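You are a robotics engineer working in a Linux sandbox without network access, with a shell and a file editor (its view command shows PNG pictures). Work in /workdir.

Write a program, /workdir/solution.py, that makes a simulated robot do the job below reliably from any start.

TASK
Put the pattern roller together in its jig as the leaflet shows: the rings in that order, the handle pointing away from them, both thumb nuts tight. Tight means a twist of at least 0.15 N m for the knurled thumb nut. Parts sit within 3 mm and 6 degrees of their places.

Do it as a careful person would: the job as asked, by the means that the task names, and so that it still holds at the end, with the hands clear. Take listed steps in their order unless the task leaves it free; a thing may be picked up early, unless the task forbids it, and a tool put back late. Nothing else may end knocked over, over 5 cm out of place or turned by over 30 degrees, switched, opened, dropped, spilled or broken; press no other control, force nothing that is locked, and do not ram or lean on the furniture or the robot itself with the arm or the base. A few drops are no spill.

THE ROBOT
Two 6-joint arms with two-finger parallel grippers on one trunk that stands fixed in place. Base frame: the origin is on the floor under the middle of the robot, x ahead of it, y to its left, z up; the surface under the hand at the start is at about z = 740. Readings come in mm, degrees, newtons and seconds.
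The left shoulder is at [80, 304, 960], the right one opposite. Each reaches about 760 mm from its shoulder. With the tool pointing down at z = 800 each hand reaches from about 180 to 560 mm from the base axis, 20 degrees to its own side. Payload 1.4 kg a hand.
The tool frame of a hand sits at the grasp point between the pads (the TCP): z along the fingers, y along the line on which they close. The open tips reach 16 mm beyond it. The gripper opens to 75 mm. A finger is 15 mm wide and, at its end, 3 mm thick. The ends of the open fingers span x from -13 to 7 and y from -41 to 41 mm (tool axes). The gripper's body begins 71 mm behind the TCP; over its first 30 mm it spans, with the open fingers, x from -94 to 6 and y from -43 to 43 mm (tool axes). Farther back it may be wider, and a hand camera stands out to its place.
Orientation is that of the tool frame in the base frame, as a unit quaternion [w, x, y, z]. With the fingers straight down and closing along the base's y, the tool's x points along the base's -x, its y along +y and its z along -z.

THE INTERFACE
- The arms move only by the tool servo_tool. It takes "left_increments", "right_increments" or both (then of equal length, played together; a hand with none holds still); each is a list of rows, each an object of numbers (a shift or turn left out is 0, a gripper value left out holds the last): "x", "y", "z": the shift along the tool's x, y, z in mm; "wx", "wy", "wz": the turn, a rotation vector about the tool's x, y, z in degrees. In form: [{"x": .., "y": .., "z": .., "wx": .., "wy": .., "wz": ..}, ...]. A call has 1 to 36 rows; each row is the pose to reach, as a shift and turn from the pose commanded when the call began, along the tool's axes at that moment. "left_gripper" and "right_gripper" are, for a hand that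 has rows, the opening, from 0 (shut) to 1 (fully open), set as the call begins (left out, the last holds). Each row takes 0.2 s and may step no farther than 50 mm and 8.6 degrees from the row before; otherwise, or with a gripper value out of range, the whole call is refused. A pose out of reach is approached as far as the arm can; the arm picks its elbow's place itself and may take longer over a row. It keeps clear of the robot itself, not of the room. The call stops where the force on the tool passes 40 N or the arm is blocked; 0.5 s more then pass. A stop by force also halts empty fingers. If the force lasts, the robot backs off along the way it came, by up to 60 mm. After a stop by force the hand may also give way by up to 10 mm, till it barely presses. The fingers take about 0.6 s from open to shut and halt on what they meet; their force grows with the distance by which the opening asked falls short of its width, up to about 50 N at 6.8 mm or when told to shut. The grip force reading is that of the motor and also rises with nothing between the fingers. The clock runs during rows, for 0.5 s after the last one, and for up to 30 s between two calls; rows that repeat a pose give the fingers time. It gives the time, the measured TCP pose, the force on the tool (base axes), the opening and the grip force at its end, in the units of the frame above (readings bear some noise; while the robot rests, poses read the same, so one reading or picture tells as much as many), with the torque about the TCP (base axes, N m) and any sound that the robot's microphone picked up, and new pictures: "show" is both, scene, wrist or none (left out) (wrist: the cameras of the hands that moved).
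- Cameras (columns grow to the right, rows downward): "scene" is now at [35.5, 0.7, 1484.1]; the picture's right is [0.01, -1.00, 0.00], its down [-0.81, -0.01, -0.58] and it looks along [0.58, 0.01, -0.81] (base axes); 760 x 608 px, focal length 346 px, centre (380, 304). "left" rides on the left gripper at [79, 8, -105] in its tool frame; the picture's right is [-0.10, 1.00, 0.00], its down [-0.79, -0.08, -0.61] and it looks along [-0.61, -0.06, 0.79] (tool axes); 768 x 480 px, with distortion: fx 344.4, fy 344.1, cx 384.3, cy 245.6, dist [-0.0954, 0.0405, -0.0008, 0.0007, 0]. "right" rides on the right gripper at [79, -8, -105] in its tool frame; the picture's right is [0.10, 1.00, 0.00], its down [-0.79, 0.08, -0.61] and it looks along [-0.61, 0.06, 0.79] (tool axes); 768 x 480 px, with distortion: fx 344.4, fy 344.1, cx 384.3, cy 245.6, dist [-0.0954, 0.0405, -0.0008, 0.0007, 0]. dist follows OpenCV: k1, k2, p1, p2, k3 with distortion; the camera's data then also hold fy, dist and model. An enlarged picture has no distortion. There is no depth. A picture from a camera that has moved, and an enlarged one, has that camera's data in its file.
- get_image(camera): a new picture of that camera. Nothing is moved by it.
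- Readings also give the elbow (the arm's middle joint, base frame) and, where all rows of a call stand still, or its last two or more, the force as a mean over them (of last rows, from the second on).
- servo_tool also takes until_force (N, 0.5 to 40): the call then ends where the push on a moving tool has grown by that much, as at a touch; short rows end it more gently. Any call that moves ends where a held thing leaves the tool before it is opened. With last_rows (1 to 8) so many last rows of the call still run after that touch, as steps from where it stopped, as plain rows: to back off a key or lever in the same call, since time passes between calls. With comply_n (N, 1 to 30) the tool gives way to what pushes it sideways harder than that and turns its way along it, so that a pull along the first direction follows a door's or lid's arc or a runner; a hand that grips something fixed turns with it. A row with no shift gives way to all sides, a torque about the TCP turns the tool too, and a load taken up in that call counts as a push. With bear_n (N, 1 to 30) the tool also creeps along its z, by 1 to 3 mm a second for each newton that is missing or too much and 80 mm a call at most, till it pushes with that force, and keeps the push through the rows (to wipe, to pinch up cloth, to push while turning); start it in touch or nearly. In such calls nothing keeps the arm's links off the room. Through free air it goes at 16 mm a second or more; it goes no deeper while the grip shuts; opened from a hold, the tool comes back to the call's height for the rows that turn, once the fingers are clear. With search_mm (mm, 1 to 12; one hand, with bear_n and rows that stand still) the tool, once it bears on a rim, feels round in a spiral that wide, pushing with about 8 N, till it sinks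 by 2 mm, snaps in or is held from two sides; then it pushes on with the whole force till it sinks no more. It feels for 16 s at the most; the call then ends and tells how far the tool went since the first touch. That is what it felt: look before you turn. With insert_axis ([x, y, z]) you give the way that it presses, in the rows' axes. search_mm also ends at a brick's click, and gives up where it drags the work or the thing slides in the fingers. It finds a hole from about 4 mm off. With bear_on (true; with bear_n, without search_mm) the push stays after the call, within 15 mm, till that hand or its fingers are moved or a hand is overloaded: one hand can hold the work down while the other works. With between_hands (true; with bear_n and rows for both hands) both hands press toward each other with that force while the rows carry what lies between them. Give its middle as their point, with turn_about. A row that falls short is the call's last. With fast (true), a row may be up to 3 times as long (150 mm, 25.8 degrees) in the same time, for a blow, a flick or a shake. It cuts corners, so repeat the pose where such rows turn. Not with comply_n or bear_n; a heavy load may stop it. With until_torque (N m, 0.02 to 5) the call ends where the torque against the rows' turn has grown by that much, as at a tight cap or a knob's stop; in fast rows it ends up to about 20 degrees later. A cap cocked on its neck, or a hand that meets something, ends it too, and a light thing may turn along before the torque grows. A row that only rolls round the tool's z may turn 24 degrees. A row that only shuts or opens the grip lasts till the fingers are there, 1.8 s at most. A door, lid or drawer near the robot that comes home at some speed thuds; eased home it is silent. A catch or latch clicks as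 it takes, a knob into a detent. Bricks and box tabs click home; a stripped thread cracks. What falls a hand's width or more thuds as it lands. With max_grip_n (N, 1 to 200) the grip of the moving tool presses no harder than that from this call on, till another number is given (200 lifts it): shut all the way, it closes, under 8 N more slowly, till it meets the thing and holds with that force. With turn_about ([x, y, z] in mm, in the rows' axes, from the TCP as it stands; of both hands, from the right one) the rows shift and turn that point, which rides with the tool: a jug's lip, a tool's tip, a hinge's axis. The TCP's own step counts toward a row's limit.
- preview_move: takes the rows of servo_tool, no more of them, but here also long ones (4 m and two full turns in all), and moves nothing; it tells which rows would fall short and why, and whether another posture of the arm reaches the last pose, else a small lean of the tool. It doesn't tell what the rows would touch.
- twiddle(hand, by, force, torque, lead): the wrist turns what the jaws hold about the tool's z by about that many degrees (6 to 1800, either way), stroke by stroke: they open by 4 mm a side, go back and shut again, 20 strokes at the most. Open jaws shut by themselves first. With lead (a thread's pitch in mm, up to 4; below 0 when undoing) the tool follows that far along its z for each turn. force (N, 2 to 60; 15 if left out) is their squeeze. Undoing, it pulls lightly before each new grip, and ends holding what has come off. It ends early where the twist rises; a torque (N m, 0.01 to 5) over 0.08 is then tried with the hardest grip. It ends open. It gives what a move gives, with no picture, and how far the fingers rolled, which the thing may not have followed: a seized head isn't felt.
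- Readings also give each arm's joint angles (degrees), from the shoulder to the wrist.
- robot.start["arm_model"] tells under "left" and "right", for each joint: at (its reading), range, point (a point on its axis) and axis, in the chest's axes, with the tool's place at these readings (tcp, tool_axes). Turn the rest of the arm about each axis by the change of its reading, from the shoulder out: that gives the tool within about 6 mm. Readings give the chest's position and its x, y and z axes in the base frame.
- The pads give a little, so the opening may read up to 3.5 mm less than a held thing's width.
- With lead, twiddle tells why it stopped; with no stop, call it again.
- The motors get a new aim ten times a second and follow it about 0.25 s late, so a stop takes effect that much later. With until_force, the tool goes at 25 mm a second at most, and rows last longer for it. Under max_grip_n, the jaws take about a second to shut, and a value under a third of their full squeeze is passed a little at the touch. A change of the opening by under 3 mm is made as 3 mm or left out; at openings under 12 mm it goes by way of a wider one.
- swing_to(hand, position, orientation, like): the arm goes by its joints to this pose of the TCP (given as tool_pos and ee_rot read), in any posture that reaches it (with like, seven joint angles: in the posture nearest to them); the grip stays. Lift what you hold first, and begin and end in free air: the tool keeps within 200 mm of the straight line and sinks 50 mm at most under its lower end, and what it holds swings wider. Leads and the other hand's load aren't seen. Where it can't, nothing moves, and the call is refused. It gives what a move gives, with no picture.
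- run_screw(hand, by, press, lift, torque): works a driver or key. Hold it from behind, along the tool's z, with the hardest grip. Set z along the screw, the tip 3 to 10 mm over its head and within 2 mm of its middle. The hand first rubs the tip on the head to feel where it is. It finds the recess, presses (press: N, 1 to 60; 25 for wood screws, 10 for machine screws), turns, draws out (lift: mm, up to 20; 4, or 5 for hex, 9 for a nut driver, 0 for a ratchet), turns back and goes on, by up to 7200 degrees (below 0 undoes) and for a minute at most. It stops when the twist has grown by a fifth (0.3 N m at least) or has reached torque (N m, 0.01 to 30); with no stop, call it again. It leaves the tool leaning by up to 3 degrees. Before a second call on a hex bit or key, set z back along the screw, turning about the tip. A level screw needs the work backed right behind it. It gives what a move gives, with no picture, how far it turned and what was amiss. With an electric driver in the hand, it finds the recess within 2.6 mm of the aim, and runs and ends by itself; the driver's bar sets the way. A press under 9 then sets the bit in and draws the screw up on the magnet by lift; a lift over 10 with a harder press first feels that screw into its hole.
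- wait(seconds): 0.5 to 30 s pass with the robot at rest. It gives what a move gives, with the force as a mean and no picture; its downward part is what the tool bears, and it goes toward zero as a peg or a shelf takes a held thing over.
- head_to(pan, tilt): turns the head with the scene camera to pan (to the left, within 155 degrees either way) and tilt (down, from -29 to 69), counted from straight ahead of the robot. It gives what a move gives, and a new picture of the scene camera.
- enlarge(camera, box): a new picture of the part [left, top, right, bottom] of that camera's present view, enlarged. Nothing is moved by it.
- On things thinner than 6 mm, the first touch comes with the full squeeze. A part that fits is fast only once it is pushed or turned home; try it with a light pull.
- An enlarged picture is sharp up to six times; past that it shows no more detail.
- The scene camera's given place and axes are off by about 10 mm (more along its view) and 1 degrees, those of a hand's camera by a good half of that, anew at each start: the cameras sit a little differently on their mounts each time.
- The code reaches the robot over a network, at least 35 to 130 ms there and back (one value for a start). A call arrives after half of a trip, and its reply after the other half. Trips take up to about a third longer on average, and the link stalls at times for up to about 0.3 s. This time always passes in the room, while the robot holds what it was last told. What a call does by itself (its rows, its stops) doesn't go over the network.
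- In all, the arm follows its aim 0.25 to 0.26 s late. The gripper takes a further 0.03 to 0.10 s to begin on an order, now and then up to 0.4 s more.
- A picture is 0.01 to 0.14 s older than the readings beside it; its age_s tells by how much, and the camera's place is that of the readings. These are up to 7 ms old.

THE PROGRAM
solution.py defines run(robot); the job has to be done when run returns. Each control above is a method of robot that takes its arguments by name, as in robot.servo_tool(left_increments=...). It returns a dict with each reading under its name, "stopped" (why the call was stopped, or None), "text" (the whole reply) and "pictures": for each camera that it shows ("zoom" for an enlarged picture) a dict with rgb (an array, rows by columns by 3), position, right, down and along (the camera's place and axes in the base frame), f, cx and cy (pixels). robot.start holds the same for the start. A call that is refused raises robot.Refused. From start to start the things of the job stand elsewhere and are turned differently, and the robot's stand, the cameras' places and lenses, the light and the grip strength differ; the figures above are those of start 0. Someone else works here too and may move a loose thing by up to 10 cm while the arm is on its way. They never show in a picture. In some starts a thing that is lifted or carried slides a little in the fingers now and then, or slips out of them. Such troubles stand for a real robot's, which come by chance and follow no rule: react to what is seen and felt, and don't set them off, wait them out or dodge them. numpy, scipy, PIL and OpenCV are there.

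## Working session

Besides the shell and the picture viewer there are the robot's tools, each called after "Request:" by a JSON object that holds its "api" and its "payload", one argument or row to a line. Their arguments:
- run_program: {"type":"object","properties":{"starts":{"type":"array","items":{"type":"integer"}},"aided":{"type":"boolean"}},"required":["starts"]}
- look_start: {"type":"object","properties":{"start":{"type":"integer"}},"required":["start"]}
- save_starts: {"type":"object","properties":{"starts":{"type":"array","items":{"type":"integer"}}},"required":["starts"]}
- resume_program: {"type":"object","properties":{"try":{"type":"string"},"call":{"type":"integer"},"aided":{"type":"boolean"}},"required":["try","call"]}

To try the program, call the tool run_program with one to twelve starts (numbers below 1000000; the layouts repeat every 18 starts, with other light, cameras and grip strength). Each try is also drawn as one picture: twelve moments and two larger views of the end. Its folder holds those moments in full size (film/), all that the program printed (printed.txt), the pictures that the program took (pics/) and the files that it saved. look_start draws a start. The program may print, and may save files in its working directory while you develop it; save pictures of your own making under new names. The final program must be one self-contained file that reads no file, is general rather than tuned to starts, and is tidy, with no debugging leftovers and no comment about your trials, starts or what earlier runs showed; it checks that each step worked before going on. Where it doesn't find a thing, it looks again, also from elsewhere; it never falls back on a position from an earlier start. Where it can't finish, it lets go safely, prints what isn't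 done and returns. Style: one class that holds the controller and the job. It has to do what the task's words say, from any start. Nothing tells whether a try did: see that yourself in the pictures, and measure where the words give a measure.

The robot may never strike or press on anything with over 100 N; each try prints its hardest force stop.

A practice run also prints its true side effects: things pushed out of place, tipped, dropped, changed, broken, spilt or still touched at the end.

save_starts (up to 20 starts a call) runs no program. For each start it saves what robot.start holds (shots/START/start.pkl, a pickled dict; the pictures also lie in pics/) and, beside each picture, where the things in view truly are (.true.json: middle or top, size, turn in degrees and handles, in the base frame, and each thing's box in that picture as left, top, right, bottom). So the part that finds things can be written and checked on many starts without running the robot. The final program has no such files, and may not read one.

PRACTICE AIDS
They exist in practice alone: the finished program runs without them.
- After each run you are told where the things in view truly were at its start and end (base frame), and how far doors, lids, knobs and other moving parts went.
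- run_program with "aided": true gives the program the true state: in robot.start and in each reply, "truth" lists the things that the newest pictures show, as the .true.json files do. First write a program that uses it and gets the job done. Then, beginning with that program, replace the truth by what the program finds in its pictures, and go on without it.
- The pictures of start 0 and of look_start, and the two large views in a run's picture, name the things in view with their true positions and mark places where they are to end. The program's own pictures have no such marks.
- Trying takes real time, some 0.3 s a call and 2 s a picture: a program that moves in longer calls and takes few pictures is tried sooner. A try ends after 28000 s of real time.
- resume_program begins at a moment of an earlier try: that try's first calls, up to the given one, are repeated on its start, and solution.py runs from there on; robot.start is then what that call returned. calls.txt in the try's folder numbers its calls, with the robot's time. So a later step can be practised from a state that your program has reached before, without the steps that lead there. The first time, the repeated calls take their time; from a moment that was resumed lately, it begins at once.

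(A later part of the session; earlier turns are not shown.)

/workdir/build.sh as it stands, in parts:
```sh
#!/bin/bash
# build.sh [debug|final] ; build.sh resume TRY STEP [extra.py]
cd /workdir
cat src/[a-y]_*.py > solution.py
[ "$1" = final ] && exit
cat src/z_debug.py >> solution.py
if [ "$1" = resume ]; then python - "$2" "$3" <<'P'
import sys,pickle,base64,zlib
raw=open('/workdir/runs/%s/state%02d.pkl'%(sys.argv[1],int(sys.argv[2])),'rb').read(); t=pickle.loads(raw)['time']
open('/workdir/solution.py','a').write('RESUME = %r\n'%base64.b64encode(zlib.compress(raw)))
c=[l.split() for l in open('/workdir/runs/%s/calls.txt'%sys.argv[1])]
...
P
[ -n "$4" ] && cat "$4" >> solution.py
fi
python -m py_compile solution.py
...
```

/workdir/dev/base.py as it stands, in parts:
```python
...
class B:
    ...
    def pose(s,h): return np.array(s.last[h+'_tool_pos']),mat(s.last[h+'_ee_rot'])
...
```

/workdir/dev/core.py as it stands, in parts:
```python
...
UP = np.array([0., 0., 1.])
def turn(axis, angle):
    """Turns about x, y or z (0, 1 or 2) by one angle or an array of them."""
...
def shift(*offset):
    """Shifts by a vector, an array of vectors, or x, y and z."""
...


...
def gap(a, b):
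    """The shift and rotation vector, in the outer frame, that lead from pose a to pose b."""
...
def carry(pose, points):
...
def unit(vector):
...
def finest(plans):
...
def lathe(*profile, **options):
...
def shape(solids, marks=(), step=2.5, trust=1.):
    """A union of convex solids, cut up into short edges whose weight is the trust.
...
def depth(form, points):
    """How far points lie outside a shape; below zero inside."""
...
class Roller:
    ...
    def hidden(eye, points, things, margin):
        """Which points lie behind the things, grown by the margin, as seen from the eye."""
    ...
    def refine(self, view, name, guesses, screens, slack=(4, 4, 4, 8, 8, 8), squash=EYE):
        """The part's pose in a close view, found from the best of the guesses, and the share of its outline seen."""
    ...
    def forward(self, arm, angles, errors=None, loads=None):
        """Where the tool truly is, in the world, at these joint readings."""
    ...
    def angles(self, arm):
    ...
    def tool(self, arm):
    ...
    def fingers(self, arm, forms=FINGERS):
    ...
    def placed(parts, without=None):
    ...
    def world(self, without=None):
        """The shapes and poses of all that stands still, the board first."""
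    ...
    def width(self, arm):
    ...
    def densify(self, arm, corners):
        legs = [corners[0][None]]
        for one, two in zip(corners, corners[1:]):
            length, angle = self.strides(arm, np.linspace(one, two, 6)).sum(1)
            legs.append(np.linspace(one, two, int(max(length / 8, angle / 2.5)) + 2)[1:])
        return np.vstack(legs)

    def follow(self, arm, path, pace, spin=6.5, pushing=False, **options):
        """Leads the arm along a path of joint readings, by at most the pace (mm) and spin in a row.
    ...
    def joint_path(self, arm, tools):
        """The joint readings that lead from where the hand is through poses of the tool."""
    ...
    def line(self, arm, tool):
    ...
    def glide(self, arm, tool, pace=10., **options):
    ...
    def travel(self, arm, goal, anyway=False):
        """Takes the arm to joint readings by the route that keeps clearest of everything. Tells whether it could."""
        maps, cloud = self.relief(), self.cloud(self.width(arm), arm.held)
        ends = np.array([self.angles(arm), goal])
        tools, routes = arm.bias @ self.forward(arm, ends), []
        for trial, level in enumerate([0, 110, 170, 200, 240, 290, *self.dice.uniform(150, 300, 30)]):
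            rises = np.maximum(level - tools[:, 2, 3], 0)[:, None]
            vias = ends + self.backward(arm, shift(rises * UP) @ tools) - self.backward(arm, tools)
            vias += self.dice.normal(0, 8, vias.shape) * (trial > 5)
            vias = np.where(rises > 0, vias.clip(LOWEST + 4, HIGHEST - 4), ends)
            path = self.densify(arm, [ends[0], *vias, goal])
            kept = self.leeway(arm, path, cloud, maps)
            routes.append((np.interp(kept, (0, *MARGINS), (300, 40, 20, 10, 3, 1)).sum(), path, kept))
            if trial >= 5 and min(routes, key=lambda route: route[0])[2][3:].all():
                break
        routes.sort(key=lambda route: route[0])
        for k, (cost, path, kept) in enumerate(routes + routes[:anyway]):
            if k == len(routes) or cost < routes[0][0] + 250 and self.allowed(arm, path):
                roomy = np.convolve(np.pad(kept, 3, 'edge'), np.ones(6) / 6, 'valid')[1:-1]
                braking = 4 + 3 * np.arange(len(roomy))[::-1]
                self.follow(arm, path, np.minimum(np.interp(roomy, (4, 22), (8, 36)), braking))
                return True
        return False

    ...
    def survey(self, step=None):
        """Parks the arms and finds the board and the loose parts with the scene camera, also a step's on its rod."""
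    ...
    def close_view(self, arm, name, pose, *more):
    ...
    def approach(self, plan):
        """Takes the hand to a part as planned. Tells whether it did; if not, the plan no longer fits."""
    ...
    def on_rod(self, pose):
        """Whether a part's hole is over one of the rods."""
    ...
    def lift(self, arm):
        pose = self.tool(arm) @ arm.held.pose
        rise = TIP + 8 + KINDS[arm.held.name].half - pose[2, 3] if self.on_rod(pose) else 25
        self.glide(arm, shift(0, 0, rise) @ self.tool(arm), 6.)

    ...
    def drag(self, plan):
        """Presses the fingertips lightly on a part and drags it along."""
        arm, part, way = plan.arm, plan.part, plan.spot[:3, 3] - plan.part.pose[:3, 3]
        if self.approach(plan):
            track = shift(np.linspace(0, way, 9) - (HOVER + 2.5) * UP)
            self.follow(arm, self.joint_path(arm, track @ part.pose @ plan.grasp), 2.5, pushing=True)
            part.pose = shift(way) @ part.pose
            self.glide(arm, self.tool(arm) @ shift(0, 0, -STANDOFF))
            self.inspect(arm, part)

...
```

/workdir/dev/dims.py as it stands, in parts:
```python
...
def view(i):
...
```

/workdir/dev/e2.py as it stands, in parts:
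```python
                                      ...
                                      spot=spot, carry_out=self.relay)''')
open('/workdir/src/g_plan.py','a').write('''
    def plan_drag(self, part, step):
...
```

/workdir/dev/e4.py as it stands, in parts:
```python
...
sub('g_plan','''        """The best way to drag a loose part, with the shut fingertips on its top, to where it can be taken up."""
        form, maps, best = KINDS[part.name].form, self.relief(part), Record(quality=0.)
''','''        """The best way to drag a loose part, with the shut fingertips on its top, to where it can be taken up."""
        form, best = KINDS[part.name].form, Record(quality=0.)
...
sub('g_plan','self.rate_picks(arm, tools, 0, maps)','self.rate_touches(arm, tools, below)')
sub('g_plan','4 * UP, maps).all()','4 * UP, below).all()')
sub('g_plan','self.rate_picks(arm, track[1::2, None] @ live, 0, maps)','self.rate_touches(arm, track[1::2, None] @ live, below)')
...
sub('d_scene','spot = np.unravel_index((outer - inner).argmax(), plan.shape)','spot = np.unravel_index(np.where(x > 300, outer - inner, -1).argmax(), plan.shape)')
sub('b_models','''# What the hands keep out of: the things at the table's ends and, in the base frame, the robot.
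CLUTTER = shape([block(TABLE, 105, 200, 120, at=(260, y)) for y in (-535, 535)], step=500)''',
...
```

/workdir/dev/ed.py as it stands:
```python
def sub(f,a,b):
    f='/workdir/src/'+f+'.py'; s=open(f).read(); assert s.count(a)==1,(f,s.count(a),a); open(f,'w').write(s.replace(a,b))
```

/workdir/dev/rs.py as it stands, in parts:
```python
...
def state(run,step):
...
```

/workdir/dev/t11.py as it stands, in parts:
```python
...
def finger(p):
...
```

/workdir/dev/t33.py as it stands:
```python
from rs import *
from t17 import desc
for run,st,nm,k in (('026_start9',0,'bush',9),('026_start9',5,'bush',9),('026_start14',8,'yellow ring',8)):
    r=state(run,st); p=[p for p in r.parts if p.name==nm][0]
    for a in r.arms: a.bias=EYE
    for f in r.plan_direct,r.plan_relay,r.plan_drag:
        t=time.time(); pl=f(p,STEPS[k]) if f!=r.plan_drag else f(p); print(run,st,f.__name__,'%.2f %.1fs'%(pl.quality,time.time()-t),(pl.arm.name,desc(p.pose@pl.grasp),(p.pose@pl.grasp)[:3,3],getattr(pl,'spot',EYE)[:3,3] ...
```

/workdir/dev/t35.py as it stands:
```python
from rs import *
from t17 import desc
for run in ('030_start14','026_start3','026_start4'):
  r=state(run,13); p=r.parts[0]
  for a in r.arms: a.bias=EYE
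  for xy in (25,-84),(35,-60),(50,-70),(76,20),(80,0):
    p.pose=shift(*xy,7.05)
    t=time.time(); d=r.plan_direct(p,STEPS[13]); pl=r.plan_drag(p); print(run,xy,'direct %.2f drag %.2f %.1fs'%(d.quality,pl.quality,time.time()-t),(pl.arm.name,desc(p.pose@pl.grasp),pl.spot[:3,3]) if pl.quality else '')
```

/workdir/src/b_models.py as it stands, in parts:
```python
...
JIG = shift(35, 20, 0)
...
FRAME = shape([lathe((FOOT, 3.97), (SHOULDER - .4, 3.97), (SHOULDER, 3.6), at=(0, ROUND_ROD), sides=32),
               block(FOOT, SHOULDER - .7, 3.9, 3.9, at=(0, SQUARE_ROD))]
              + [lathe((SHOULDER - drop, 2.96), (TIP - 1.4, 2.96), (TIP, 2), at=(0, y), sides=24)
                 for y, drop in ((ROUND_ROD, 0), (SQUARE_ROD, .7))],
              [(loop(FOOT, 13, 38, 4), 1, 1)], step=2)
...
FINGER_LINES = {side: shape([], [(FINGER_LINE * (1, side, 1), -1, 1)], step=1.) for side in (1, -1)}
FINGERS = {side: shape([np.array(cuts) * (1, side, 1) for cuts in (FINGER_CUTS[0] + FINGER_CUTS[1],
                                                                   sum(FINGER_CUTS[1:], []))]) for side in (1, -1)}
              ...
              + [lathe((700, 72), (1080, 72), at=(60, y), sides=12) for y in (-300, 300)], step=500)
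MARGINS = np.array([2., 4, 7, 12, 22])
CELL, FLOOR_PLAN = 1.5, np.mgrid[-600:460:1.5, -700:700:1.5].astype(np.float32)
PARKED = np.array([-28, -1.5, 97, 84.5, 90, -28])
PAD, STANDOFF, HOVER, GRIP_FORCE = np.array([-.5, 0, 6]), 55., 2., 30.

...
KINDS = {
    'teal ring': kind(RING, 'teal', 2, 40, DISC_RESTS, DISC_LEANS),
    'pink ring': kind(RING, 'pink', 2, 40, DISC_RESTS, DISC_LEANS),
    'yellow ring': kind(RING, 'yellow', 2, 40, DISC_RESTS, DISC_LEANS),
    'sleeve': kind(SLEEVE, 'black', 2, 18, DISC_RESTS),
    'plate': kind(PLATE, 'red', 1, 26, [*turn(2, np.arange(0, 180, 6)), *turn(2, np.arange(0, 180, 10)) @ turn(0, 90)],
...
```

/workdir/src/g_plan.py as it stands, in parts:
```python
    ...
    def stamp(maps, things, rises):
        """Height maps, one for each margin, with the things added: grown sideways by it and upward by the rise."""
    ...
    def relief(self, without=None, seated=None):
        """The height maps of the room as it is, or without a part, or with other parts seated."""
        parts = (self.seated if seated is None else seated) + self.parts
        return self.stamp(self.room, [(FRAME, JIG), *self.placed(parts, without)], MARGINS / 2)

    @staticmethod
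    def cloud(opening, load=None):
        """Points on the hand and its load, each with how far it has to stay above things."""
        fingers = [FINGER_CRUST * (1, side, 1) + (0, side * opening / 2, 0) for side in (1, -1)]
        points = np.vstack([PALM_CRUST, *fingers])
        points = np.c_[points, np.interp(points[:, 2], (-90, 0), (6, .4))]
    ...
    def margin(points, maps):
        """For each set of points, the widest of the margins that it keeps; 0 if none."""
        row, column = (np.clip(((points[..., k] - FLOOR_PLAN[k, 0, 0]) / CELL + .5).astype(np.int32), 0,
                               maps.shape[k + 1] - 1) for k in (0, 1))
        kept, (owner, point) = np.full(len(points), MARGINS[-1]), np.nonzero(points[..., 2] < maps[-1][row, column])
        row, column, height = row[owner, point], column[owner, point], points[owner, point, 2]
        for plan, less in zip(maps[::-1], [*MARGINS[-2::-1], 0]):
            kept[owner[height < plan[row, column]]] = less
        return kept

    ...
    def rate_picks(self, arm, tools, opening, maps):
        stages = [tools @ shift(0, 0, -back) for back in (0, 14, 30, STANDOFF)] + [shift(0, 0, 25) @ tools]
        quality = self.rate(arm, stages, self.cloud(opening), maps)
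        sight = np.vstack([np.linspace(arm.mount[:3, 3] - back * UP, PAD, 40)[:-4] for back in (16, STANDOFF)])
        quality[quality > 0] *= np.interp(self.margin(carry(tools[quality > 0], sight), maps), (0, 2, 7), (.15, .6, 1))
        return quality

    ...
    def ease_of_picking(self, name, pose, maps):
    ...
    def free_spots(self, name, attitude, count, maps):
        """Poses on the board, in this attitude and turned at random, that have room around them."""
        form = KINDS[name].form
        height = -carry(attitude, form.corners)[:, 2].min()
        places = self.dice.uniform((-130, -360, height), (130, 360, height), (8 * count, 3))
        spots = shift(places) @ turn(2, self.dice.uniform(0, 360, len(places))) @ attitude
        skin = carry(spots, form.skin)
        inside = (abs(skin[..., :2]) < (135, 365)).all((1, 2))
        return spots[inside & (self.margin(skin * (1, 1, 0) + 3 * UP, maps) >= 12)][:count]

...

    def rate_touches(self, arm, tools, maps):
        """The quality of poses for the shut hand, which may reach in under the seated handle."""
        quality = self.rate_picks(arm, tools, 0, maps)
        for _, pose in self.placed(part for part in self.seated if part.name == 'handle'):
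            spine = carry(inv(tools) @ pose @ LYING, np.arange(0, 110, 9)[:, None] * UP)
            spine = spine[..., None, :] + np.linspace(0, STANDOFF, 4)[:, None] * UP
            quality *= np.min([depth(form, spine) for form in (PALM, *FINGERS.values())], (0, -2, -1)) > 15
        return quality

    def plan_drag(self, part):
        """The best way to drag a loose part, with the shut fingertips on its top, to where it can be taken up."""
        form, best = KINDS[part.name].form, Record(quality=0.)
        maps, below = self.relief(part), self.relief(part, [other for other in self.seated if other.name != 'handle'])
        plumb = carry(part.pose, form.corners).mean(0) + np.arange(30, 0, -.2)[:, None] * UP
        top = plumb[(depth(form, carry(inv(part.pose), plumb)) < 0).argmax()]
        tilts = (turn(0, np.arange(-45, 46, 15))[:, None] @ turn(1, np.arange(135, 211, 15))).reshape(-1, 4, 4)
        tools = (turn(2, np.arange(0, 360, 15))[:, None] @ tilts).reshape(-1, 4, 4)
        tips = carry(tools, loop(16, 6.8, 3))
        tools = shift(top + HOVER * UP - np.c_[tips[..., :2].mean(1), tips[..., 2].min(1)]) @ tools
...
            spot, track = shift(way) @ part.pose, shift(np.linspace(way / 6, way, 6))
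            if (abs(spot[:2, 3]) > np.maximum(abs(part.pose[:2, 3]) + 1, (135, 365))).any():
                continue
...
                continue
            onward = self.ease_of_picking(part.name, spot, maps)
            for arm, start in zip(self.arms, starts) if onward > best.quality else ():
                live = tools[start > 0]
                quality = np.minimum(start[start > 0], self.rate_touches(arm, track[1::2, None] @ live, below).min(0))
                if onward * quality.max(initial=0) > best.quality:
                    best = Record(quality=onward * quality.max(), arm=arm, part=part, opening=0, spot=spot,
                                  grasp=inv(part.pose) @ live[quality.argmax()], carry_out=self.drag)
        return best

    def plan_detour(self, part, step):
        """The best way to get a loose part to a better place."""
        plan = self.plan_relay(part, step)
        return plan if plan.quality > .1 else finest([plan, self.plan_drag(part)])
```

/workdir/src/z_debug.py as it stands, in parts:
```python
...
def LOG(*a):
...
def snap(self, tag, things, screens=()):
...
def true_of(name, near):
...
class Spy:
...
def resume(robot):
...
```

View /workdir/pics/m.png

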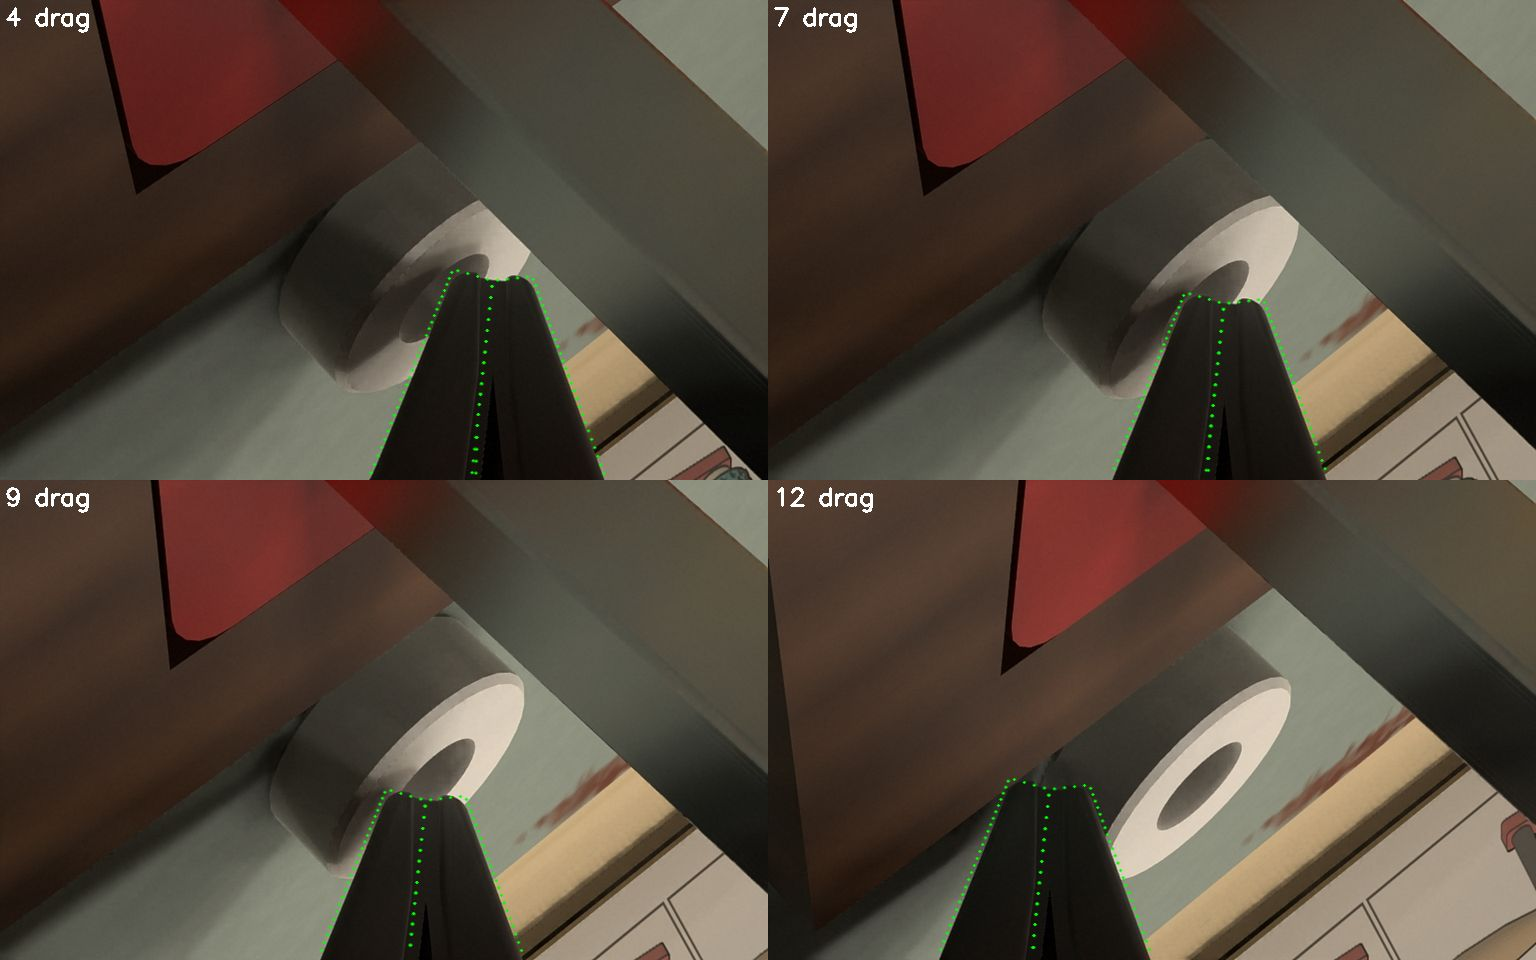

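```bash
cd /workdir/dev && python - <<'E'
s=open('/workdir/src/g_plan.py').read()
a=s.index('    def plan_drag'); b=s.index('    def plan_detour')
s=s[:a]+'''    def plan_drag(self, part):
        """The best way to drag a loose part, with a corner of the shut fingertips in its hole, to a freer place."""
        form, best = KINDS[part.name].form, Record(quality=0.)
        maps, below = self.relief(part), self.relief(part, [other for other in self.seated if other.name != 'handle'])
        plumb = (part.pose @ (25 * (part.name == 'plate'), 0, 0, 1))[:3] + np.arange(30, 0, -.2)[:, None] * UP
        hole = plumb[(depth(form, carry(inv(part.pose), plumb)) < 0).argmax()]
        tilts = (turn(0, [-45, -35, -25, 25, 35, 45])[:, None] @ turn(1, [130, 140, 150, 210, 220])).reshape(-1, 4, 4)
        tools = (turn(2, np.arange(0, 360, 10))[:, None] @ tilts).reshape(-1, 4, 4)
        tips = carry(tools, np.vstack([finger.solids[0] for finger in FINGERS.values()]))
        corner = tips[np.arange(len(tips)), tips[..., 2].argmin(1)]
        tools, edges = shift(hole + HOVER * UP - corner) @ tools, tips - corner[:, None]
        starts = [self.rate_touches(arm, tools, below) for arm in self.arms]
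        for way in lathe((0, 35), (0, 60), (0, 90), sides=14):
            spot, track = shift(way) @ part.pose, shift(np.linspace(way / 6, way, 6))
            if (abs(spot[:2, 3]) > np.maximum(abs(part.pose[:2, 3]) + 1, (135, 365))).any():
                continue
            if not self.margin(carry(track @ part.pose, form.skin) + 4 * UP, below).all():
                continue
            flare = (edges @ unit(way) / (edges[..., 2] + .01)).max(1)
            worth = self.ease_of_picking(part.name, spot, maps) * np.interp(flare, (.7, 2.5), (1, .1))
            for arm, start in zip(self.arms, starts):
                live = np.argsort(-worth * start)[:30]
                onward = self.rate_touches(arm, track[1::2, None] @ tools[live], below).min(0)
                quality = worth[live] * np.minimum(start[live], onward)
                best = finest([best, Record(quality=quality.max(), arm=arm, part=part, opening=0, spot=spot,
                                            grasp=inv(part.pose) @ tools[live[quality.argmax()]], carry_out=self.drag)])
        return best

'''+s[b:]
open('/workdir/src/g_plan.py','w').write(s)
from ed import sub
sub('j_work','(HOVER + 2.5) * UP','(HOVER + 5) * UP')
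sub('j_work','"""Presses the fingertips lightly on a part and drags it along."""','"""Presses a corner of the fingertips lightly into a part\'s hole and drags the part along."""')
E
python t33.py | grep drag; python t35.py; cat > dragt.py <<'E'
def run(robot):
    self = resume(Spy(robot))
    self.survey()
    part = min(self.parts, key=lambda p: norm(p.pose[:2, 3] - (87, 7)))
    plan = self.plan_drag(part); arm = plan.arm
    self.approach(plan)
    for y, d in (0, 3), (0, 7), (-4, 7), (-8, 7), (-15, 7), (-30, 7):
        self.follow(arm, self.line(arm, shift(0, y, -d) @ part.pose @ plan.grasp), 2., pushing=True)
        self.close_view(arm, part.name, shift(0, y, 0) @ part.pose)
        LOG(y, d, self.tool(arm)[:3, 3], self.state[arm.name + '_wrist_force'], self.width(arm), snap(self, 'drag', self.fingers(arm, FINGER_LINES)), true_of('bush', part.pose[:3, 3]))
    self.glide(arm, self.tool(arm) @ shift(0, 0, -STANDOFF))
    for name in 'nut', 'yellow ring':
        part = min((p for p in self.parts if p.name == name), key=lambda p: norm(p.pose[:2, 3]))
        try: self.drag(self.plan_drag(part))
        except RuntimeError: pass
E
cd .. && ./build.sh resume 030_start9 0 dev/dragt.py
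```

```text
026_start9 0 plan_drag 0.37 2.6s ('right', 'h  20 l 27 r 45', array([85.21, -4.1 , 23.79]), array([113.42, -48.35,   4.05]))
026_start9 5 plan_drag 0.33 2.4s ('right', 'h  20 l 27 r 45', array([85.21, -4.1 , 23.79]), array([113.42, -48.35,   4.05]))
026_start14 8 plan_drag 0.89 3.0s ('right', 'h  90 l 44 r 25', array([-151.4 ,  212.13,   32.7 ]), array([-155.13,  255.81,    5.6 ]))
030_start14 (25, -84) direct 0.00 drag 1.00 13.5s ('left', 'h-120 l-36 r 25', array([-22.71, -45.95,   7.05]))
030_start14 (35, -60) direct 0.00 drag 0.90 10.1s ('right', 'h  70 l 21 r-45', array([  35.  , -151.54,    7.05]))
030_start14 (50, -70) direct 0.00 drag 0.29 10.1s ('right', 'h -20 l-21 r 45', array([ 77.83, -47.8 ,   7.05]))
030_start14 (76, 20) direct 0.00 drag 0.96 6.1s ('left', 'h -80 l 44 r-25', array([110.71,  12.08,   7.05]))
030_start14 (80, 0) direct 0.00 drag 0.96 7.0s ('right', 'h  80 l 44 r 25', array([114.71,   7.92,   7.05]))
026_start3 (25, -84) direct 0.00 drag 1.00 12.6s ('right', 'h 120 l-36 r-25', array([ -22.71, -122.05,    7.05]))
026_start3 (35, -60) direct 0.00 drag 0.66 8.3s ('left', 'h -60 l 27 r 45', array([-12.71, -98.05,   7.05]))
026_start3 (50, -70) direct 0.00 drag 0.09 8.3s ('right', 'h -20 l-21 r 45', array([ 77.83, -47.8 ,   7.05]))
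026_start3 (76, 20) direct 0.00 drag 0.86 6.6s ('left', 'h -80 l 44 r-25', array([110.71,  27.92,   7.05]))
026_start3 (80, 0) direct 0.00 drag 0.96 5.9s ('right', 'h  80 l 44 r 25', array([114.71,   7.92,   7.05]))
026_start4 (25, -84) direct 0.00 drag 1.00 11.7s ('right', 'h 120 l-36 r-25', array([  -2.83, -106.2 ,    7.05]))
026_start4 (35, -60) direct 0.00 drag 0.97 7.2s ('right', 'h  80 l 21 r-45', array([  35.  , -151.54,    7.05]))
026_start4 (50, -70) direct 0.00 drag 0.00 6.8s 
026_start4 (76, 20) direct 0.00 drag 0.07 3.4s ('left', 'h -70 l 44 r-25', array([76.  , 81.03,  7.05]))
026_start4 (80, 0) direct 0.00 drag 0.00 5.5s 
time 364.7 [['246', '363.7', 's', 'servo_tool'], ['248', '364.7', 's', 'servo_tool']]
```

Request:
{"api": "resume_program", "payload": {
  "try": "runs/030_start9",
  "call": 248,
  "aided": true
}}

```text
start 9: the program ran to its end; ended at 483 s after 67 calls; force stops 0; side effects: none; picture: runs/032_start9/film.png
truly, at the start (base frame, mm): white bush middle [559.0, 215.0, 756.0], turned 131.0 degrees; teal pattern ring middle [507.0, 436.0, 760.0], turned -73.0 degrees; yellow pattern ring middle [511.0, 149.0, 760.0], turned -90.0 degrees; pink pattern ring middle [577.0, 277.0, 760.0], turned 85.0 degrees; pink pattern ring middle [619.0, 207.0, 760.0], turned -128.0 degrees; teal pattern ring middle [420.0, 431.0, 760.0], turned 139.0 degrees; yellow pattern ring middle [439.0, 283.0, 760.0], turned 53.0 degrees; white bush middle [622.0, 77.0, 756.0], turned 31.0 degrees; black sleeve middle [438.0, -138.0, 774.0], turned -144.0 degrees; black sleeve middle [429.0, -90.0, 774.0], turned -49.0 degrees; wooden handle middle [358.0, -119.0, 752.0], turned -92.0 degrees; side plate middle [500.0,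 -130.0, 761.0], turned -87.0 degrees; knurled thumb nut middle [562.0, -67.0, 759.0], turned 77.0 degrees; knurled thumb nut middle [663.0, -61.0, 759.0], turned -117.0 degrees; roller frame middle [570.0, 90.0, 823.0], turned -90.0 degrees; roller project board middle [535.0, 70.0, 753.0], turned -90.0 degrees
truly, at the end (base frame, mm): white bush middle [559.0, 215.0, 756.0], turned 131.0 degrees; teal pattern ring middle [507.0, 436.0, 760.0], turned -74.0 degrees; yellow pattern ring middle [537.0, 165.0, 760.0], turned -86.0 degrees; pink pattern ring middle [577.0, 277.0, 760.0], turned 85.0 degrees; pink pattern ring middle [619.0, 207.0, 760.0], turned -128.0 degrees; teal pattern ring middle [420.0, 431.0, 760.0], turned 139.0 degrees; yellow pattern ring middle [439.0, 283.0, 760.0], turned 53.0 degrees; white bush middle [622.0, 54.0, 756.0], turned 29.0 degrees; black sleeve middle [438.0, -138.0, 774.0], turned -144.0 degrees; black sleeve middle [429.0, -90.0, 774.0], turned -49.0 degrees; wooden handle middle [358.0, -119.0, 752.0], turned -92.0 degrees; side plate middle [500.0, -130.0, 761.0], turned -87.0 degrees; knurled thumb nut middle [563.0, -67.0, 759.0], turned 78.0 degrees; knurled thumb nut middle [663.0, -61.0, 759.0], turned -117.0 degrees; roller frame middle [570.0, 90.0, 823.0], turned -90.0 degrees; roller project board middle [535.0, 70.0, 753.0], turned -90.0 degrees
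```

```bash
cd /workdir && cut -c1-200 runs/032_start9/out.txt | grep -v "travel\|bearings\|detect\|survey"
```

```text
       plan bush right q0.43 open 0 [83.5 -4.5 23.8] h10 l27 r45 drag to [126.8 -76.7   4.1] ax[-0. -0.] yaw-0.5
 400.6 inspect: bush [87.2  6.1  4.1] ax[-0.  0.] yaw-0.5 moved [ 0.1  0.3 -0.  -0.   0.   0. ] #2 TRUE [87.  6.  4.] t0 y32.0 [93]
 402.7 inspect: bush [87.1  6.7  4.1] ax[-0. -0.] yaw-0.5 moved [-0.1  0.6 -0.   0.   0.  -0. ] #3 TRUE [87.  6.  4.] t0 y32.0 [99]
0 3 [83.1 -3.5 20.7] [0.1, -0.6, 1.6] 0.0 #4 TRUE [87.  6.  4.] t0 y32.0
0 7 [83.7 -2.7 19.2] [-0.4, -0.7, 2.5] 0.0 #5 TRUE [88.  7.  4.] t0 y31.0
-4 7 [85.  -4.9 19.3] [2.3, 1.3, -0.2] 0.0 #6 TRUE [88.  6.  4.] t0 y32.0
-8 7 [85.3 -7.3 19.8] [5.0, 3.7, -0.9] 0.0 #7 TRUE [88.  4.  4.] t0 y32.0
-15 7 [ 84.7 -14.   20.1] [1.2, 0.6, 0.2] 0.0 #8 TRUE [88. -1.  4.] t0 y32.0
-30 7 [ 85.3 -29.2  20.8] [1.0, 2.3, 0.8] 0.0 #9 TRUE [ 88. -14.   4.] t0 y30.0
       plan nut right q1.00 open 0 [  17.8 -142.7   29.8] h-30 l27 r45 drag to [  61.8 -129.2    7.1] ax[-0.  0.] yaw-0.8
 430.8 inspect: nut [  26.5 -136.9    7.1] ax[ 0. -0.] yaw-0.8 moved [-0.6  0.2 -0.   0.   0.   0. ] #10 TRUE [  27. -137.    7.] t0 y77.0 [73]
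 433.9 inspect: nut [  26.6 -137.5    7.1] ax[0. 0.] yaw-0.8 moved [ 0.1 -0.6 -0.  -0.  -0.  -0. ] #11 TRUE [  27. -137.    7.] t0 y77.0 [75]
 444.9 !! inspect: it is not where it was [23.5]
     #12
       plan yellow ring left q1.00 open 0 [-33.2  83.   32.3] h-100 l21 r45 drag to [  4.1 101.1   8.1] ax[-0. -0.] yaw-0.1
 469.8 inspect: yellow ring [-23.9  79.    8.1] ax[-0.  0.] yaw-0.1 moved [-0.1  0.  -0.  -0.   0.   0. ] #13 TRUE [-24.  79.   8.] t0 y-90.0 [89]
 474.1 inspect: yellow ring [-24.2  79.1   8.1] ax[-0. -0.] yaw-0.1 moved [-0.3  0.1 -0.   0.   0.  -0. ] #14 TRUE [-24.  79.   8.] t0 y-90.0 [89]
 483.0 inspect: yellow ring [ 1.8 95.1  8.1] ax[-0.  0.] yaw-0.1 moved [-1.8 -6.2  0.  -0.  -0.  -0. ] #15 TRUE [ 2. 95.  8.] t0 y-86.0 [92]
```

```bash
cd /workdir/dev && python - <<'E'
s=open('/workdir/src/g_plan.py').read()
a=s.index('    def rate_touches'); b=s.index('    def plan_drag')
s=(s[:a]+s[b:]).replace('self.rate_touches(arm, tools, below)','self.rate_picks(arm, tools, 0, maps)').replace('self.rate_touches(arm, track[1::2, None] @ tools[live], below)','self.rate_picks(arm, track[1::2, None] @ tools[live], 0, maps)').replace('4 * UP, below)','4 * UP, maps)')
open('/workdir/src/g_plan.py','w').write(s)
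from ed import sub
sub('g_plan','''        form, best = KINDS[part.name].form, Record(quality=0.)
        maps, below = self.relief(part), self.relief(part, [other for other in self.seated if other.name != 'handle'])
''','''        form, maps, best = KINDS[part.name].form, self.relief(part), Record(quality=0.)
''')
sub('g_plan','''        """The height maps of the room as it is, or without a part, or with other parts seated."""
        parts = (self.seated if seated is None else seated) + self.parts
        return self.stamp(self.room, [(FRAME, JIG), *self.placed(parts, without)], MARGINS / 2)
''','''        """The height maps of the room as it is, or without a part, or with other parts seated.

        Each has two layers: one for points that would pass beneath the seated handle, one for all higher ones."""
        seated = self.seated if seated is None else seated
        parts = [part for part in seated if part.name != 'handle'] + self.parts
        low = self.stamp(self.room, [(FRAME, JIG), *self.placed(parts, without)], MARGINS / 2)
        high = self.stamp(low, self.placed(part for part in seated if part.name == 'handle'), MARGINS / 2)
        return list(zip(low, high))
''')
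sub('g_plan','''        return list(zip(low, high))''','''        return np.stack([low, high], 1)''')
sub('g_plan','''        row, column = (np.clip(((points[..., k] - FLOOR_PLAN[k, 0, 0]) / CELL + .5).astype(np.int32), 0,
                               maps.shape[k + 1] - 1) for k in (0, 1))
        kept, (owner, point) = np.full(len(points), MARGINS[-1]), np.nonzero(points[..., 2] < maps[-1][row, column])
        row, column, height = row[owner, point], column[owner, point], points[owner, point, 2]
        for plan, less in zip(maps[::-1], [*MARGINS[-2::-1], 0]):
            kept[owner[height < plan[row, column]]] = less
''','''        cells = (points[..., 2] > HEADROOM).astype(np.int32)
        for k, size in enumerate(maps.shape[2:]):
            cells = cells * size + ((points[..., k] - FLOOR_PLAN[k, 0, 0]) / CELL + .5).astype(np.int32).clip(0, size - 1)
        kept, (owner, point) = np.full(len(points), MARGINS[-1]), np.nonzero(points[..., 2] < maps[-1].take(cells))
        cells, height = cells[owner, point], points[owner, point, 2]
        for plan, less in zip(maps[::-1], [*MARGINS[-2::-1], 0]):
            kept[owner[height < plan.take(cells)]] = less
''')
sub('b_models','MARGINS = np.array([2., 4, 7, 12, 22])','MARGINS, HEADROOM = np.array([2., 4, 7, 12, 22]), 47.')
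sub('g_plan','+ [shift(0, 0, 25) @ tools]','+ [shift(0, 0, LIFT) @ tools]')
sub('j_work','if self.on_rod(pose) else 25','if self.on_rod(pose) else LIFT')
sub('b_models','''PAD, STANDOFF, HOVER, GRIP_FORCE = np.array([-.5, 0, 6]), 55., 2., 30.''','''PAD, STANDOFF, LIFT, HOVER, GRIP_FORCE = np.array([-.5, 0, 6]), 55., 15., 2., 30.''')
sub('g_plan','''        return spots[inside & (self.margin(skin * (1, 1, 0) + 3 * UP, maps) >= 12)][:count]''',
'''        room = self.margin(np.hstack([skin * (1, 1, 0) + z * UP for z in (3, HEADROOM + 3)]), maps)
        return spots[inside & (room >= 12)][:count]''')
sub('h_move','''        ends = np.array([self.angles(arm), goal])
        tools, routes = arm.bias @ self.forward(arm, ends), []
        for trial, level in enumerate([0, 110, 170, 200, 240, 290, *self.dice.uniform(150, 300, 30)]):
''','''        start, drawn_back = self.joint_path(arm, [self.tool(arm) @ shift(0, 0, -STANDOFF)])
        routes = []
        for trial, level in enumerate([0, 110, 170, 200, 240, 290, *self.dice.uniform(150, 300, 30)]):
            ends = np.array([drawn_back if trial > 5 and trial % 2 else start, goal])
            tools = arm.bias @ self.forward(arm, ends)
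''')
sub('h_move','''            path = self.densify(arm, [ends[0], *vias, goal])''','''            path = self.densify(arm, [start, ends[0], *vias, goal])''')
sub('h_move','''            legs.append(np.linspace(one, two, int(max(length / 8, angle / 2.5)) + 2)[1:])''','''            legs.append(np.linspace(one, two, int(max(length / 8, angle / 2.5) + 1.99))[1:])''')
sub('h_move','''        return np.vstack(legs)''','''        return np.vstack([*legs, corners[-1]])''')
sub('j_work','''np.linspace(0, way, 9) -''','''np.linspace(0, way + 6 * unit(way), 9) -''')
E
python t33.py | grep drag; sed -i "s/(pl.arm.name,desc(p.pose@pl.grasp),pl.spot\[:3,3\]) if pl.quality else ''/(d.arm.name,desc(p.pose@d.grasp)) if d.quality else '', 'pick %.2f'%r.ease_of_picking('nut',p.pose,r.relief(p))/; s/(76,20),(80,0)/(35,-90),(42,-100)/" t35.py; python t35.py
```

```text
026_start9 0 plan_drag 0.38 2.6s ('right', 'h  20 l 27 r 45', array([85.21, -4.1 , 23.79]), array([113.42, -48.35,   4.05]))
026_start9 5 plan_drag 0.34 2.1s ('right', 'h  20 l 27 r 45', array([85.21, -4.1 , 23.79]), array([113.42, -48.35,   4.05]))
026_start14 8 plan_drag 0.89 3.2s ('right', 'h  90 l 44 r 25', array([-151.4 ,  212.13,   32.7 ]), array([-155.13,  255.81,    5.6 ]))
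030_start14 (25, -84) direct 0.00 drag 0.60 12.7s ('right', 'h 170 l-35 r  0') pick 0.01
030_start14 (35, -60) direct 0.00 drag 0.00 8.4s  pick 0.00
030_start14 (50, -70) direct 0.00 drag 0.35 8.4s  pick 0.00
030_start14 (35, -90) direct 0.89 drag 0.00 10.8s ('right', 'h  90 l 20 r  0') pick 0.90
030_start14 (42, -100) direct 0.00 drag 0.00 11.2s  pick 0.00
026_start3 (25, -84) direct 0.02 drag 0.38 9.4s ('left', 'h-170 l-35 r  0') pick 0.04
026_start3 (35, -60) direct 0.00 drag 0.00 8.1s  pick 0.00
026_start3 (50, -70) direct 0.03 drag 0.10 7.5s ('right', 'h  -0 l-15 r  0') pick 0.04
026_start3 (35, -90) direct 0.89 drag 0.00 8.8s ('right', 'h  90 l 20 r  0') pick 0.90
026_start3 (42, -100) direct 0.03 drag 0.00 9.3s ('right', 'h-110 l-35 r  0') pick 0.03
026_start4 (25, -84) direct 0.00 drag 0.60 9.1s  pick 0.00
026_start4 (35, -60) direct 0.00 drag 0.00 5.8s  pick 0.00
026_start4 (50, -70) direct 0.00 drag 0.00 6.2s  pick 0.00
026_start4 (35, -90) direct 0.85 drag 0.00 8.3s ('right', 'h  90 l 40 r  0') pick 0.90
026_start4 (42, -100) direct 0.00 drag 0.00 8.8s  pick 0.00
```

```bash
cd /workdir/dev && python - <<'E'
from ed import sub
sub('b_models','12, 22]), 47.','12, 22]), 52.')
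sub('b_models','55., 15., 2., 30.','55., 10., 2., 30.')
sub('g_plan','+ [shift(0, 0, LIFT) @ tools]','+ [shift(0, 0, LIFT) @ tools] * bool(opening)')
sub('i_look','''        view = self.close_view(arm, part.name, part.pose)
        pose, share = self.refine(view, part.name, [part.pose], self.world(part)[1:] + self.fingers(arm))
''','''        view, screens = self.close_view(arm, part.name, part.pose), self.world(part)[1:]
        if self.covered(view, part, screens) > .75:
            return part.pose, view
        pose, share = self.refine(view, part.name, [part.pose], screens + self.fingers(arm))
''')
sub('i_look','''            for form, pose in self.placed(part for part in earlier if part.name == name and not self.on_rod(part.pose)):
                unseen = self.hidden(view.pose[:3, 3], carry(pose, form.skin), screens, -.5).mean() > .4
                if unseen and all(norm(pose[:3, 3] - other[:3, 3]) > 12 for _, other in found):
                    found.append((.7, pose))
''','''            found += [(.7, part.pose) for part in earlier
                      if part.name == name and not self.on_rod(part.pose) and self.covered(view, part, screens) > .4
                      and all(norm(gap(part.pose, other)[:3]) > 12 for _, other in found)]
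''')
sub('i_look','''    def missing(self, name):''','''    def covered(self, view, part, screens):
        """The share of a part that the screens hide."""
        return self.hidden(view.pose[:3, 3], carry(part.pose, KINDS[part.name].form.skin), screens, -.5).mean()

    def missing(self, name):''')
E
python t35.py; cd ..; ./build.sh
```

```text
030_start14 (25, -84) direct 0.07 drag 1.00 12.9s ('right', 'h -60 l-35 r  0') pick 0.09
030_start14 (35, -60) direct 0.00 drag 0.60 9.7s ('right', 'h 170 l-35 r  0') pick 0.01
030_start14 (50, -70) direct 0.00 drag 0.47 10.3s  pick 0.00
030_start14 (35, -90) direct 0.89 drag 0.60 10.5s ('right', 'h  90 l 20 r  0') pick 0.90
030_start14 (42, -100) direct 0.09 drag 0.70 11.2s ('left', 'h-140 l-35 r  0') pick 0.12
026_start3 (25, -84) direct 0.07 drag 0.90 9.2s ('right', 'h -60 l-35 r  0') pick 0.09
026_start3 (35, -60) direct 0.00 drag 0.52 7.2s  pick 0.00
026_start3 (50, -70) direct 0.05 drag 0.21 6.6s ('right', 'h  -0 l-10 r  0') pick 0.07
026_start3 (35, -90) direct 0.89 drag 0.55 8.9s ('right', 'h  90 l 20 r  0') pick 0.90
026_start3 (42, -100) direct 0.07 drag 0.55 9.6s ('right', 'h -70 l-35 r  0') pick 0.09
026_start4 (25, -84) direct 0.02 drag 1.00 8.3s ('left', 'h-150 l-35 r  0') pick 0.03
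026_start4 (35, -60) direct 0.00 drag 0.65 7.0s  pick 0.00
026_start4 (50, -70) direct 0.00 drag 0.00 5.5s  pick 0.00
026_start4 (35, -90) direct 0.85 drag 0.65 8.1s ('right', 'h  90 l 40 r  0') pick 0.90
026_start4 (42, -100) direct 0.04 drag 0.45 8.3s ('left', 'h-150 l-35 r  0') pick 0.07
```

```bash
cd /workdir && cat > dev/dragt.py <<'E'
def run(robot):
    self = resume(Spy(robot))
    part = min((p for p in self.parts if p.name == 'nut'), key=lambda p: norm(p.pose[:2, 3]))
    for k in range(2):
        plan = self.plan_drag(part); arm = plan.arm; way = unit(plan.spot[:3, 3] - part.pose[:3, 3])
        self.approach(plan)
        self.shunned.append((arm.name, part.pose @ plan.grasp))
        for y, d in (0, 2), (0, 7), (4, 7), (8, 7), (15, 7), (30, 7):
            self.follow(arm, self.line(arm, shift(y * way - (d + 4 * k * (d > 2)) * UP) @ part.pose @ plan.grasp), 2., pushing=True)
            self.close_view(arm, part.name, part.pose)
            LOG(y, d, self.tool(arm)[:3, 3], self.state[arm.name + '_wrist_force'], self.width(arm), snap(self, 'drag', self.fingers(arm, FINGER_LINES)), true_of('nut', part.pose[:3, 3]))
        self.glide(arm, self.tool(arm) @ shift(0, 0, -STANDOFF))
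E
./build.sh resume 030_start9 0 dev/dragt.py
```

```text
time 364.7 [['246', '363.7', 's', 'servo_tool'], ['248', '364.7', 's', 'servo_tool']]
```

Request:
{"api": "resume_program", "payload": {
  "try": "runs/030_start9",
  "call": 248,
  "aided": true
}}

```text
start 9: the program ran to its end; ended at 440 s after 48 calls; force stops 0; side effects: none; picture: runs/033_start9/film.png
truly, at the start (base frame, mm): white bush middle [559.0, 215.0, 756.0], turned 131.0 degrees; teal pattern ring middle [507.0, 436.0, 760.0], turned -73.0 degrees; yellow pattern ring middle [511.0, 149.0, 760.0], turned -90.0 degrees; pink pattern ring middle [577.0, 277.0, 760.0], turned 85.0 degrees; pink pattern ring middle [619.0, 207.0, 760.0], turned -128.0 degrees; teal pattern ring middle [420.0, 431.0, 760.0], turned 139.0 degrees; yellow pattern ring middle [439.0, 283.0, 760.0], turned 53.0 degrees; white bush middle [622.0, 77.0, 756.0], turned 31.0 degrees; black sleeve middle [438.0, -138.0, 774.0], turned -144.0 degrees; black sleeve middle [429.0, -90.0, 774.0], turned -49.0 degrees; wooden handle middle [358.0, -119.0, 752.0], turned -92.0 degrees; side plate middle [500.0, -130.0, 761.0], turned -87.0 degrees; knurled thumb nut middle [562.0, -67.0, 759.0], turned 77.0 degrees; knurled thumb nut middle [663.0, -61.0, 759.0], turned -117.0 degrees; roller frame middle [570.0, 90.0, 823.0], turned -90.0 degrees; roller project board middle [535.0, 70.0, 753.0], turned -90.0 degrees
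truly, at the end (base frame, mm): teal pattern ring middle [507.0, 436.0, 760.0], turned -73.0 degrees; yellow pattern ring middle [511.0, 149.0, 760.0], turned -90.0 degrees; pink pattern ring middle [577.0, 277.0, 760.0], turned 85.0 degrees; pink pattern ring middle [619.0, 207.0, 760.0], turned -128.0 degrees; teal pattern ring middle [420.0, 431.0, 760.0], turned 139.0 degrees; yellow pattern ring middle [439.0, 283.0, 760.0], turned 53.0 degrees; white bush middle [622.0, 76.0, 756.0], turned 32.0 degrees; black sleeve middle [438.0, -138.0, 774.0], turned -144.0 degrees; black sleeve middle [429.0, -90.0, 774.0], turned -49.0 degrees; wooden handle middle [358.0, -119.0, 752.0], turned -92.0 degrees; side plate middle [500.0, -130.0, 761.0], turned -87.0 degrees; knurled thumb nut middle [565.0, -65.0, 759.0], turned 75.0 degrees; knurled thumb nut middle [663.0, -61.0, 759.0], turned -117.0 degrees; roller project board middle [535.0, 70.0, 753.0], turned -90.0 degrees; roller frame middle [570.0, 90.0, 823.0], turned -90.0 degrees; roller leaflet middle [847.0, 18.0, 873.0], turned -97.0 degrees
```

```bash
cd /workdir && cut -c1-200 runs/033_start9/out.txt | grep -v "travel\|bearings\|detect\|survey"
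```

```text
       plan nut right q1.00 open 0 [  17.8 -142.7   29.8] h-30 l27 r45 drag to [  61.8 -129.2    7.1] ax[-0.  0.] yaw0.8
 381.9 inspect: nut [  26.4 -136.9    7.1] ax[ 0. -0.] yaw0.8 moved [-0.7  0.2 -0.   0.   0.   0. ] #1 TRUE [  27. -137.    7.] t0 y77.0 [74]
 385.1 inspect: nut [  26.4 -137.     7.1] ax[ 0. -0.] yaw0.8 moved [-0.  -0.1 -0.  -0.  -0.  -0. ] #2 TRUE [  27. -137.    7.] t0 y77.0 [77]
0 2 [  17.3 -143.4   27.3] [-1.4, -0.5, 1.0] 0.0 #3 TRUE [  27. -137.    7.] t0 y77.0
0 7 [  19.1 -142.5   25.8] [-1.9, -1.5, 3.7] 0.0 #4 TRUE [  28. -137.    7.] t4 y78.0
4 7 [  23.3 -140.1   26.9] [-2.6, -0.1, 3.1] 0.0 #5 TRUE [  29. -135.    9.] t16 y78.0
8 7 [  27.1 -139.5   27.3] [-4.5, -1.7, 4.4] 0.0 #6 TRUE [  32. -135.    9.] t24 y81.0
15 7 [  33.3 -138.    25.8] [-2.0, -0.4, 3.0] 0.0 #7 TRUE [  33. -135.    9.] t25 y82.0
30 7 [  46.4 -134.9   23.1] [-2.9, -1.4, 0.7] 0.0 #8 TRUE [  29. -136.    7.] t0 y80.0
       plan nut left q1.00 open 0 [  16.2 -136.4   30.3] h-80 l21 r45 drag to [  41.8 -104.9    7.1] ax[ 0. -0.] yaw0.8
 420.8 inspect: nut [  29.2 -135.7    7.1] ax[ 0. -0.] yaw0.8 moved [2.8 1.3 0.  0.  0.  0. ] #9 TRUE [  29. -136.    7.] t0 y80.0 [77]
 424.3 inspect: nut [  28.2 -136.8    7.1] ax[ 0. -0.] yaw0.8 moved [-1.1 -1.1  0.   0.   0.   0. ] #10 TRUE [  29. -136.    7.] t0 y80.0 [75]
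0 2 [  17.4 -135.9   27.6] [0.6, 0.1, 1.2] 0.0 #11 TRUE [  29. -136.    7.] t0 y80.0
0 7 [  21.  -137.8   24.4] [-3.6, 2.1, 4.0] 0.0 #12 TRUE [  31. -137.    8.] t14 y79.0
4 7 [  23.4 -135.9   25. ] [-2.7, 2.0, 2.1] 0.0 #13 TRUE [  32. -136.    9.] t19 y77.0
8 7 [  25.3 -132.9   25.5] [2.1, -2.9, 1.4] 0.0 #14 TRUE [  33. -135.    9.] t25 y76.0
15 7 [  28.2 -124.5   22.9] [-2.6, 1.7, 1.6] 0.0 #15 TRUE [  33. -133.   10.] t27 y76.0
30 7 [  30.3 -108.6   17.2] [-2.9, 2.2, -0.4] 0.0 #16 TRUE [  30. -135.    7.] t0 y75.0
```

```bash
cd /workdir/dev && python - <<'E'
from ed import sub
sub('g_plan','''        """The best way to get a loose part to a better place."""''','''        """The best way to get a loose part to a better place. A nut would tip over if it were dragged."""''')
sub('g_plan',"if plan.quality > .1 else","if plan.quality > .1 or part.name == 'nut' else")
E
cd .. && ./build.sh resume 030_start14 12
```

```text
time 638.8 [['559', '636.8', 's', 'servo_tool'], ['560', '638.8', 's', 'servo_tool']]
```

Request:
{"api": "resume_program", "payload": {
  "try": "runs/030_start14",
  "call": 560,
  "aided": true
}}

```text
start 14: the program ran to its end; ended at 1124 s after 274 calls; force stops 0; side effects: none; picture: runs/034_start14/film.png
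truly, at the start (base frame, mm): white bush middle [476.0, 144.0, 756.0], turned 34.0 degrees; teal pattern ring middle [357.0, 432.0, 760.0], turned 30.0 degrees; yellow pattern ring middle [241.0, 143.0, 760.0], turned 178.0 degrees; pink pattern ring middle [468.0, 280.0, 760.0], turned 37.0 degrees; pink pattern ring middle [237.0, 49.0, 760.0], turned 174.0 degrees; teal pattern ring middle [480.0, 384.0, 760.0], turned 124.0 degrees; yellow pattern ring middle [229.0, 290.0, 758.0], turned 78.0 degrees; white bush middle [326.0, 138.0, 756.0], turned 89.0 degrees; black sleeve middle [284.0, -202.0, 774.0], turned -146.0 degrees; black sleeve middle [300.0, -81.0, 774.0], turned -142.0 degrees; wooden handle middle [410.0, -131.0, 764.0], turned -93.0 degrees; side plate middle [350.0, -130.0, 761.0], turned -87.0 degrees; knurled thumb nut middle [304.0, 51.0, 759.0], turned -117.0 degrees; knurled thumb nut middle [290.0, -2.0, 759.0], turned -111.0 degrees; roller frame middle [420.0, 90.0, 823.0], turned -90.0 degrees; roller project board middle [385.0, 70.0, 753.0], turned -90.0 degrees
truly, at the end (base frame, mm): white bush middle [420.0, 115.0, 868.0], turned 25.0 degrees; teal pattern ring middle [420.0, 115.0, 840.0], turned -47.0 degrees; yellow pattern ring middle [420.0, 115.0, 792.0], turned 167.0 degrees; pink pattern ring middle [420.0, 115.0, 808.0], turned -53.0 degrees; pink pattern ring middle [420.0, 115.0, 824.0], turned -158.0 degrees; teal pattern ring middle [420.0, 115.0, 776.0], turned 35.0 degrees; yellow pattern ring middle [420.0, 115.0, 856.0], turned -175.0 degrees; white bush middle [419.0, 115.0, 764.0], turned -41.0 degrees; black sleeve middle [420.0, 65.0, 850.0], turned 179.0 degrees; black sleeve middle [420.0, 64.0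, 782.0], turned -91.0 degrees; wooden handle middle [421.0, 14.0, 816.0], turned -89.0 degrees; side plate middle [420.0, 90.0, 877.0], turned -90.0 degrees; knurled thumb nut middle [420.0, 115.0, 888.0], turned -99.0 degrees; knurled thumb nut middle [420.0, 65.0, 888.0], turned -112.0 degrees; teal t-shirt middle [579.0, -446.0, 772.0], its own corners (two of the hem, then the upper outer ends) [[491.0, -453.0, 742.0], [564.0, -441.0, 741.0], [624.0, -544.0, 741.0], [520.0, -370.0, 741.0]], the middle of its top edge [666.0, -469.0, 742.0], 21% lying open; roller frame middle [420.0, 90.0, 823.0], turned -89.0 degrees
True
```

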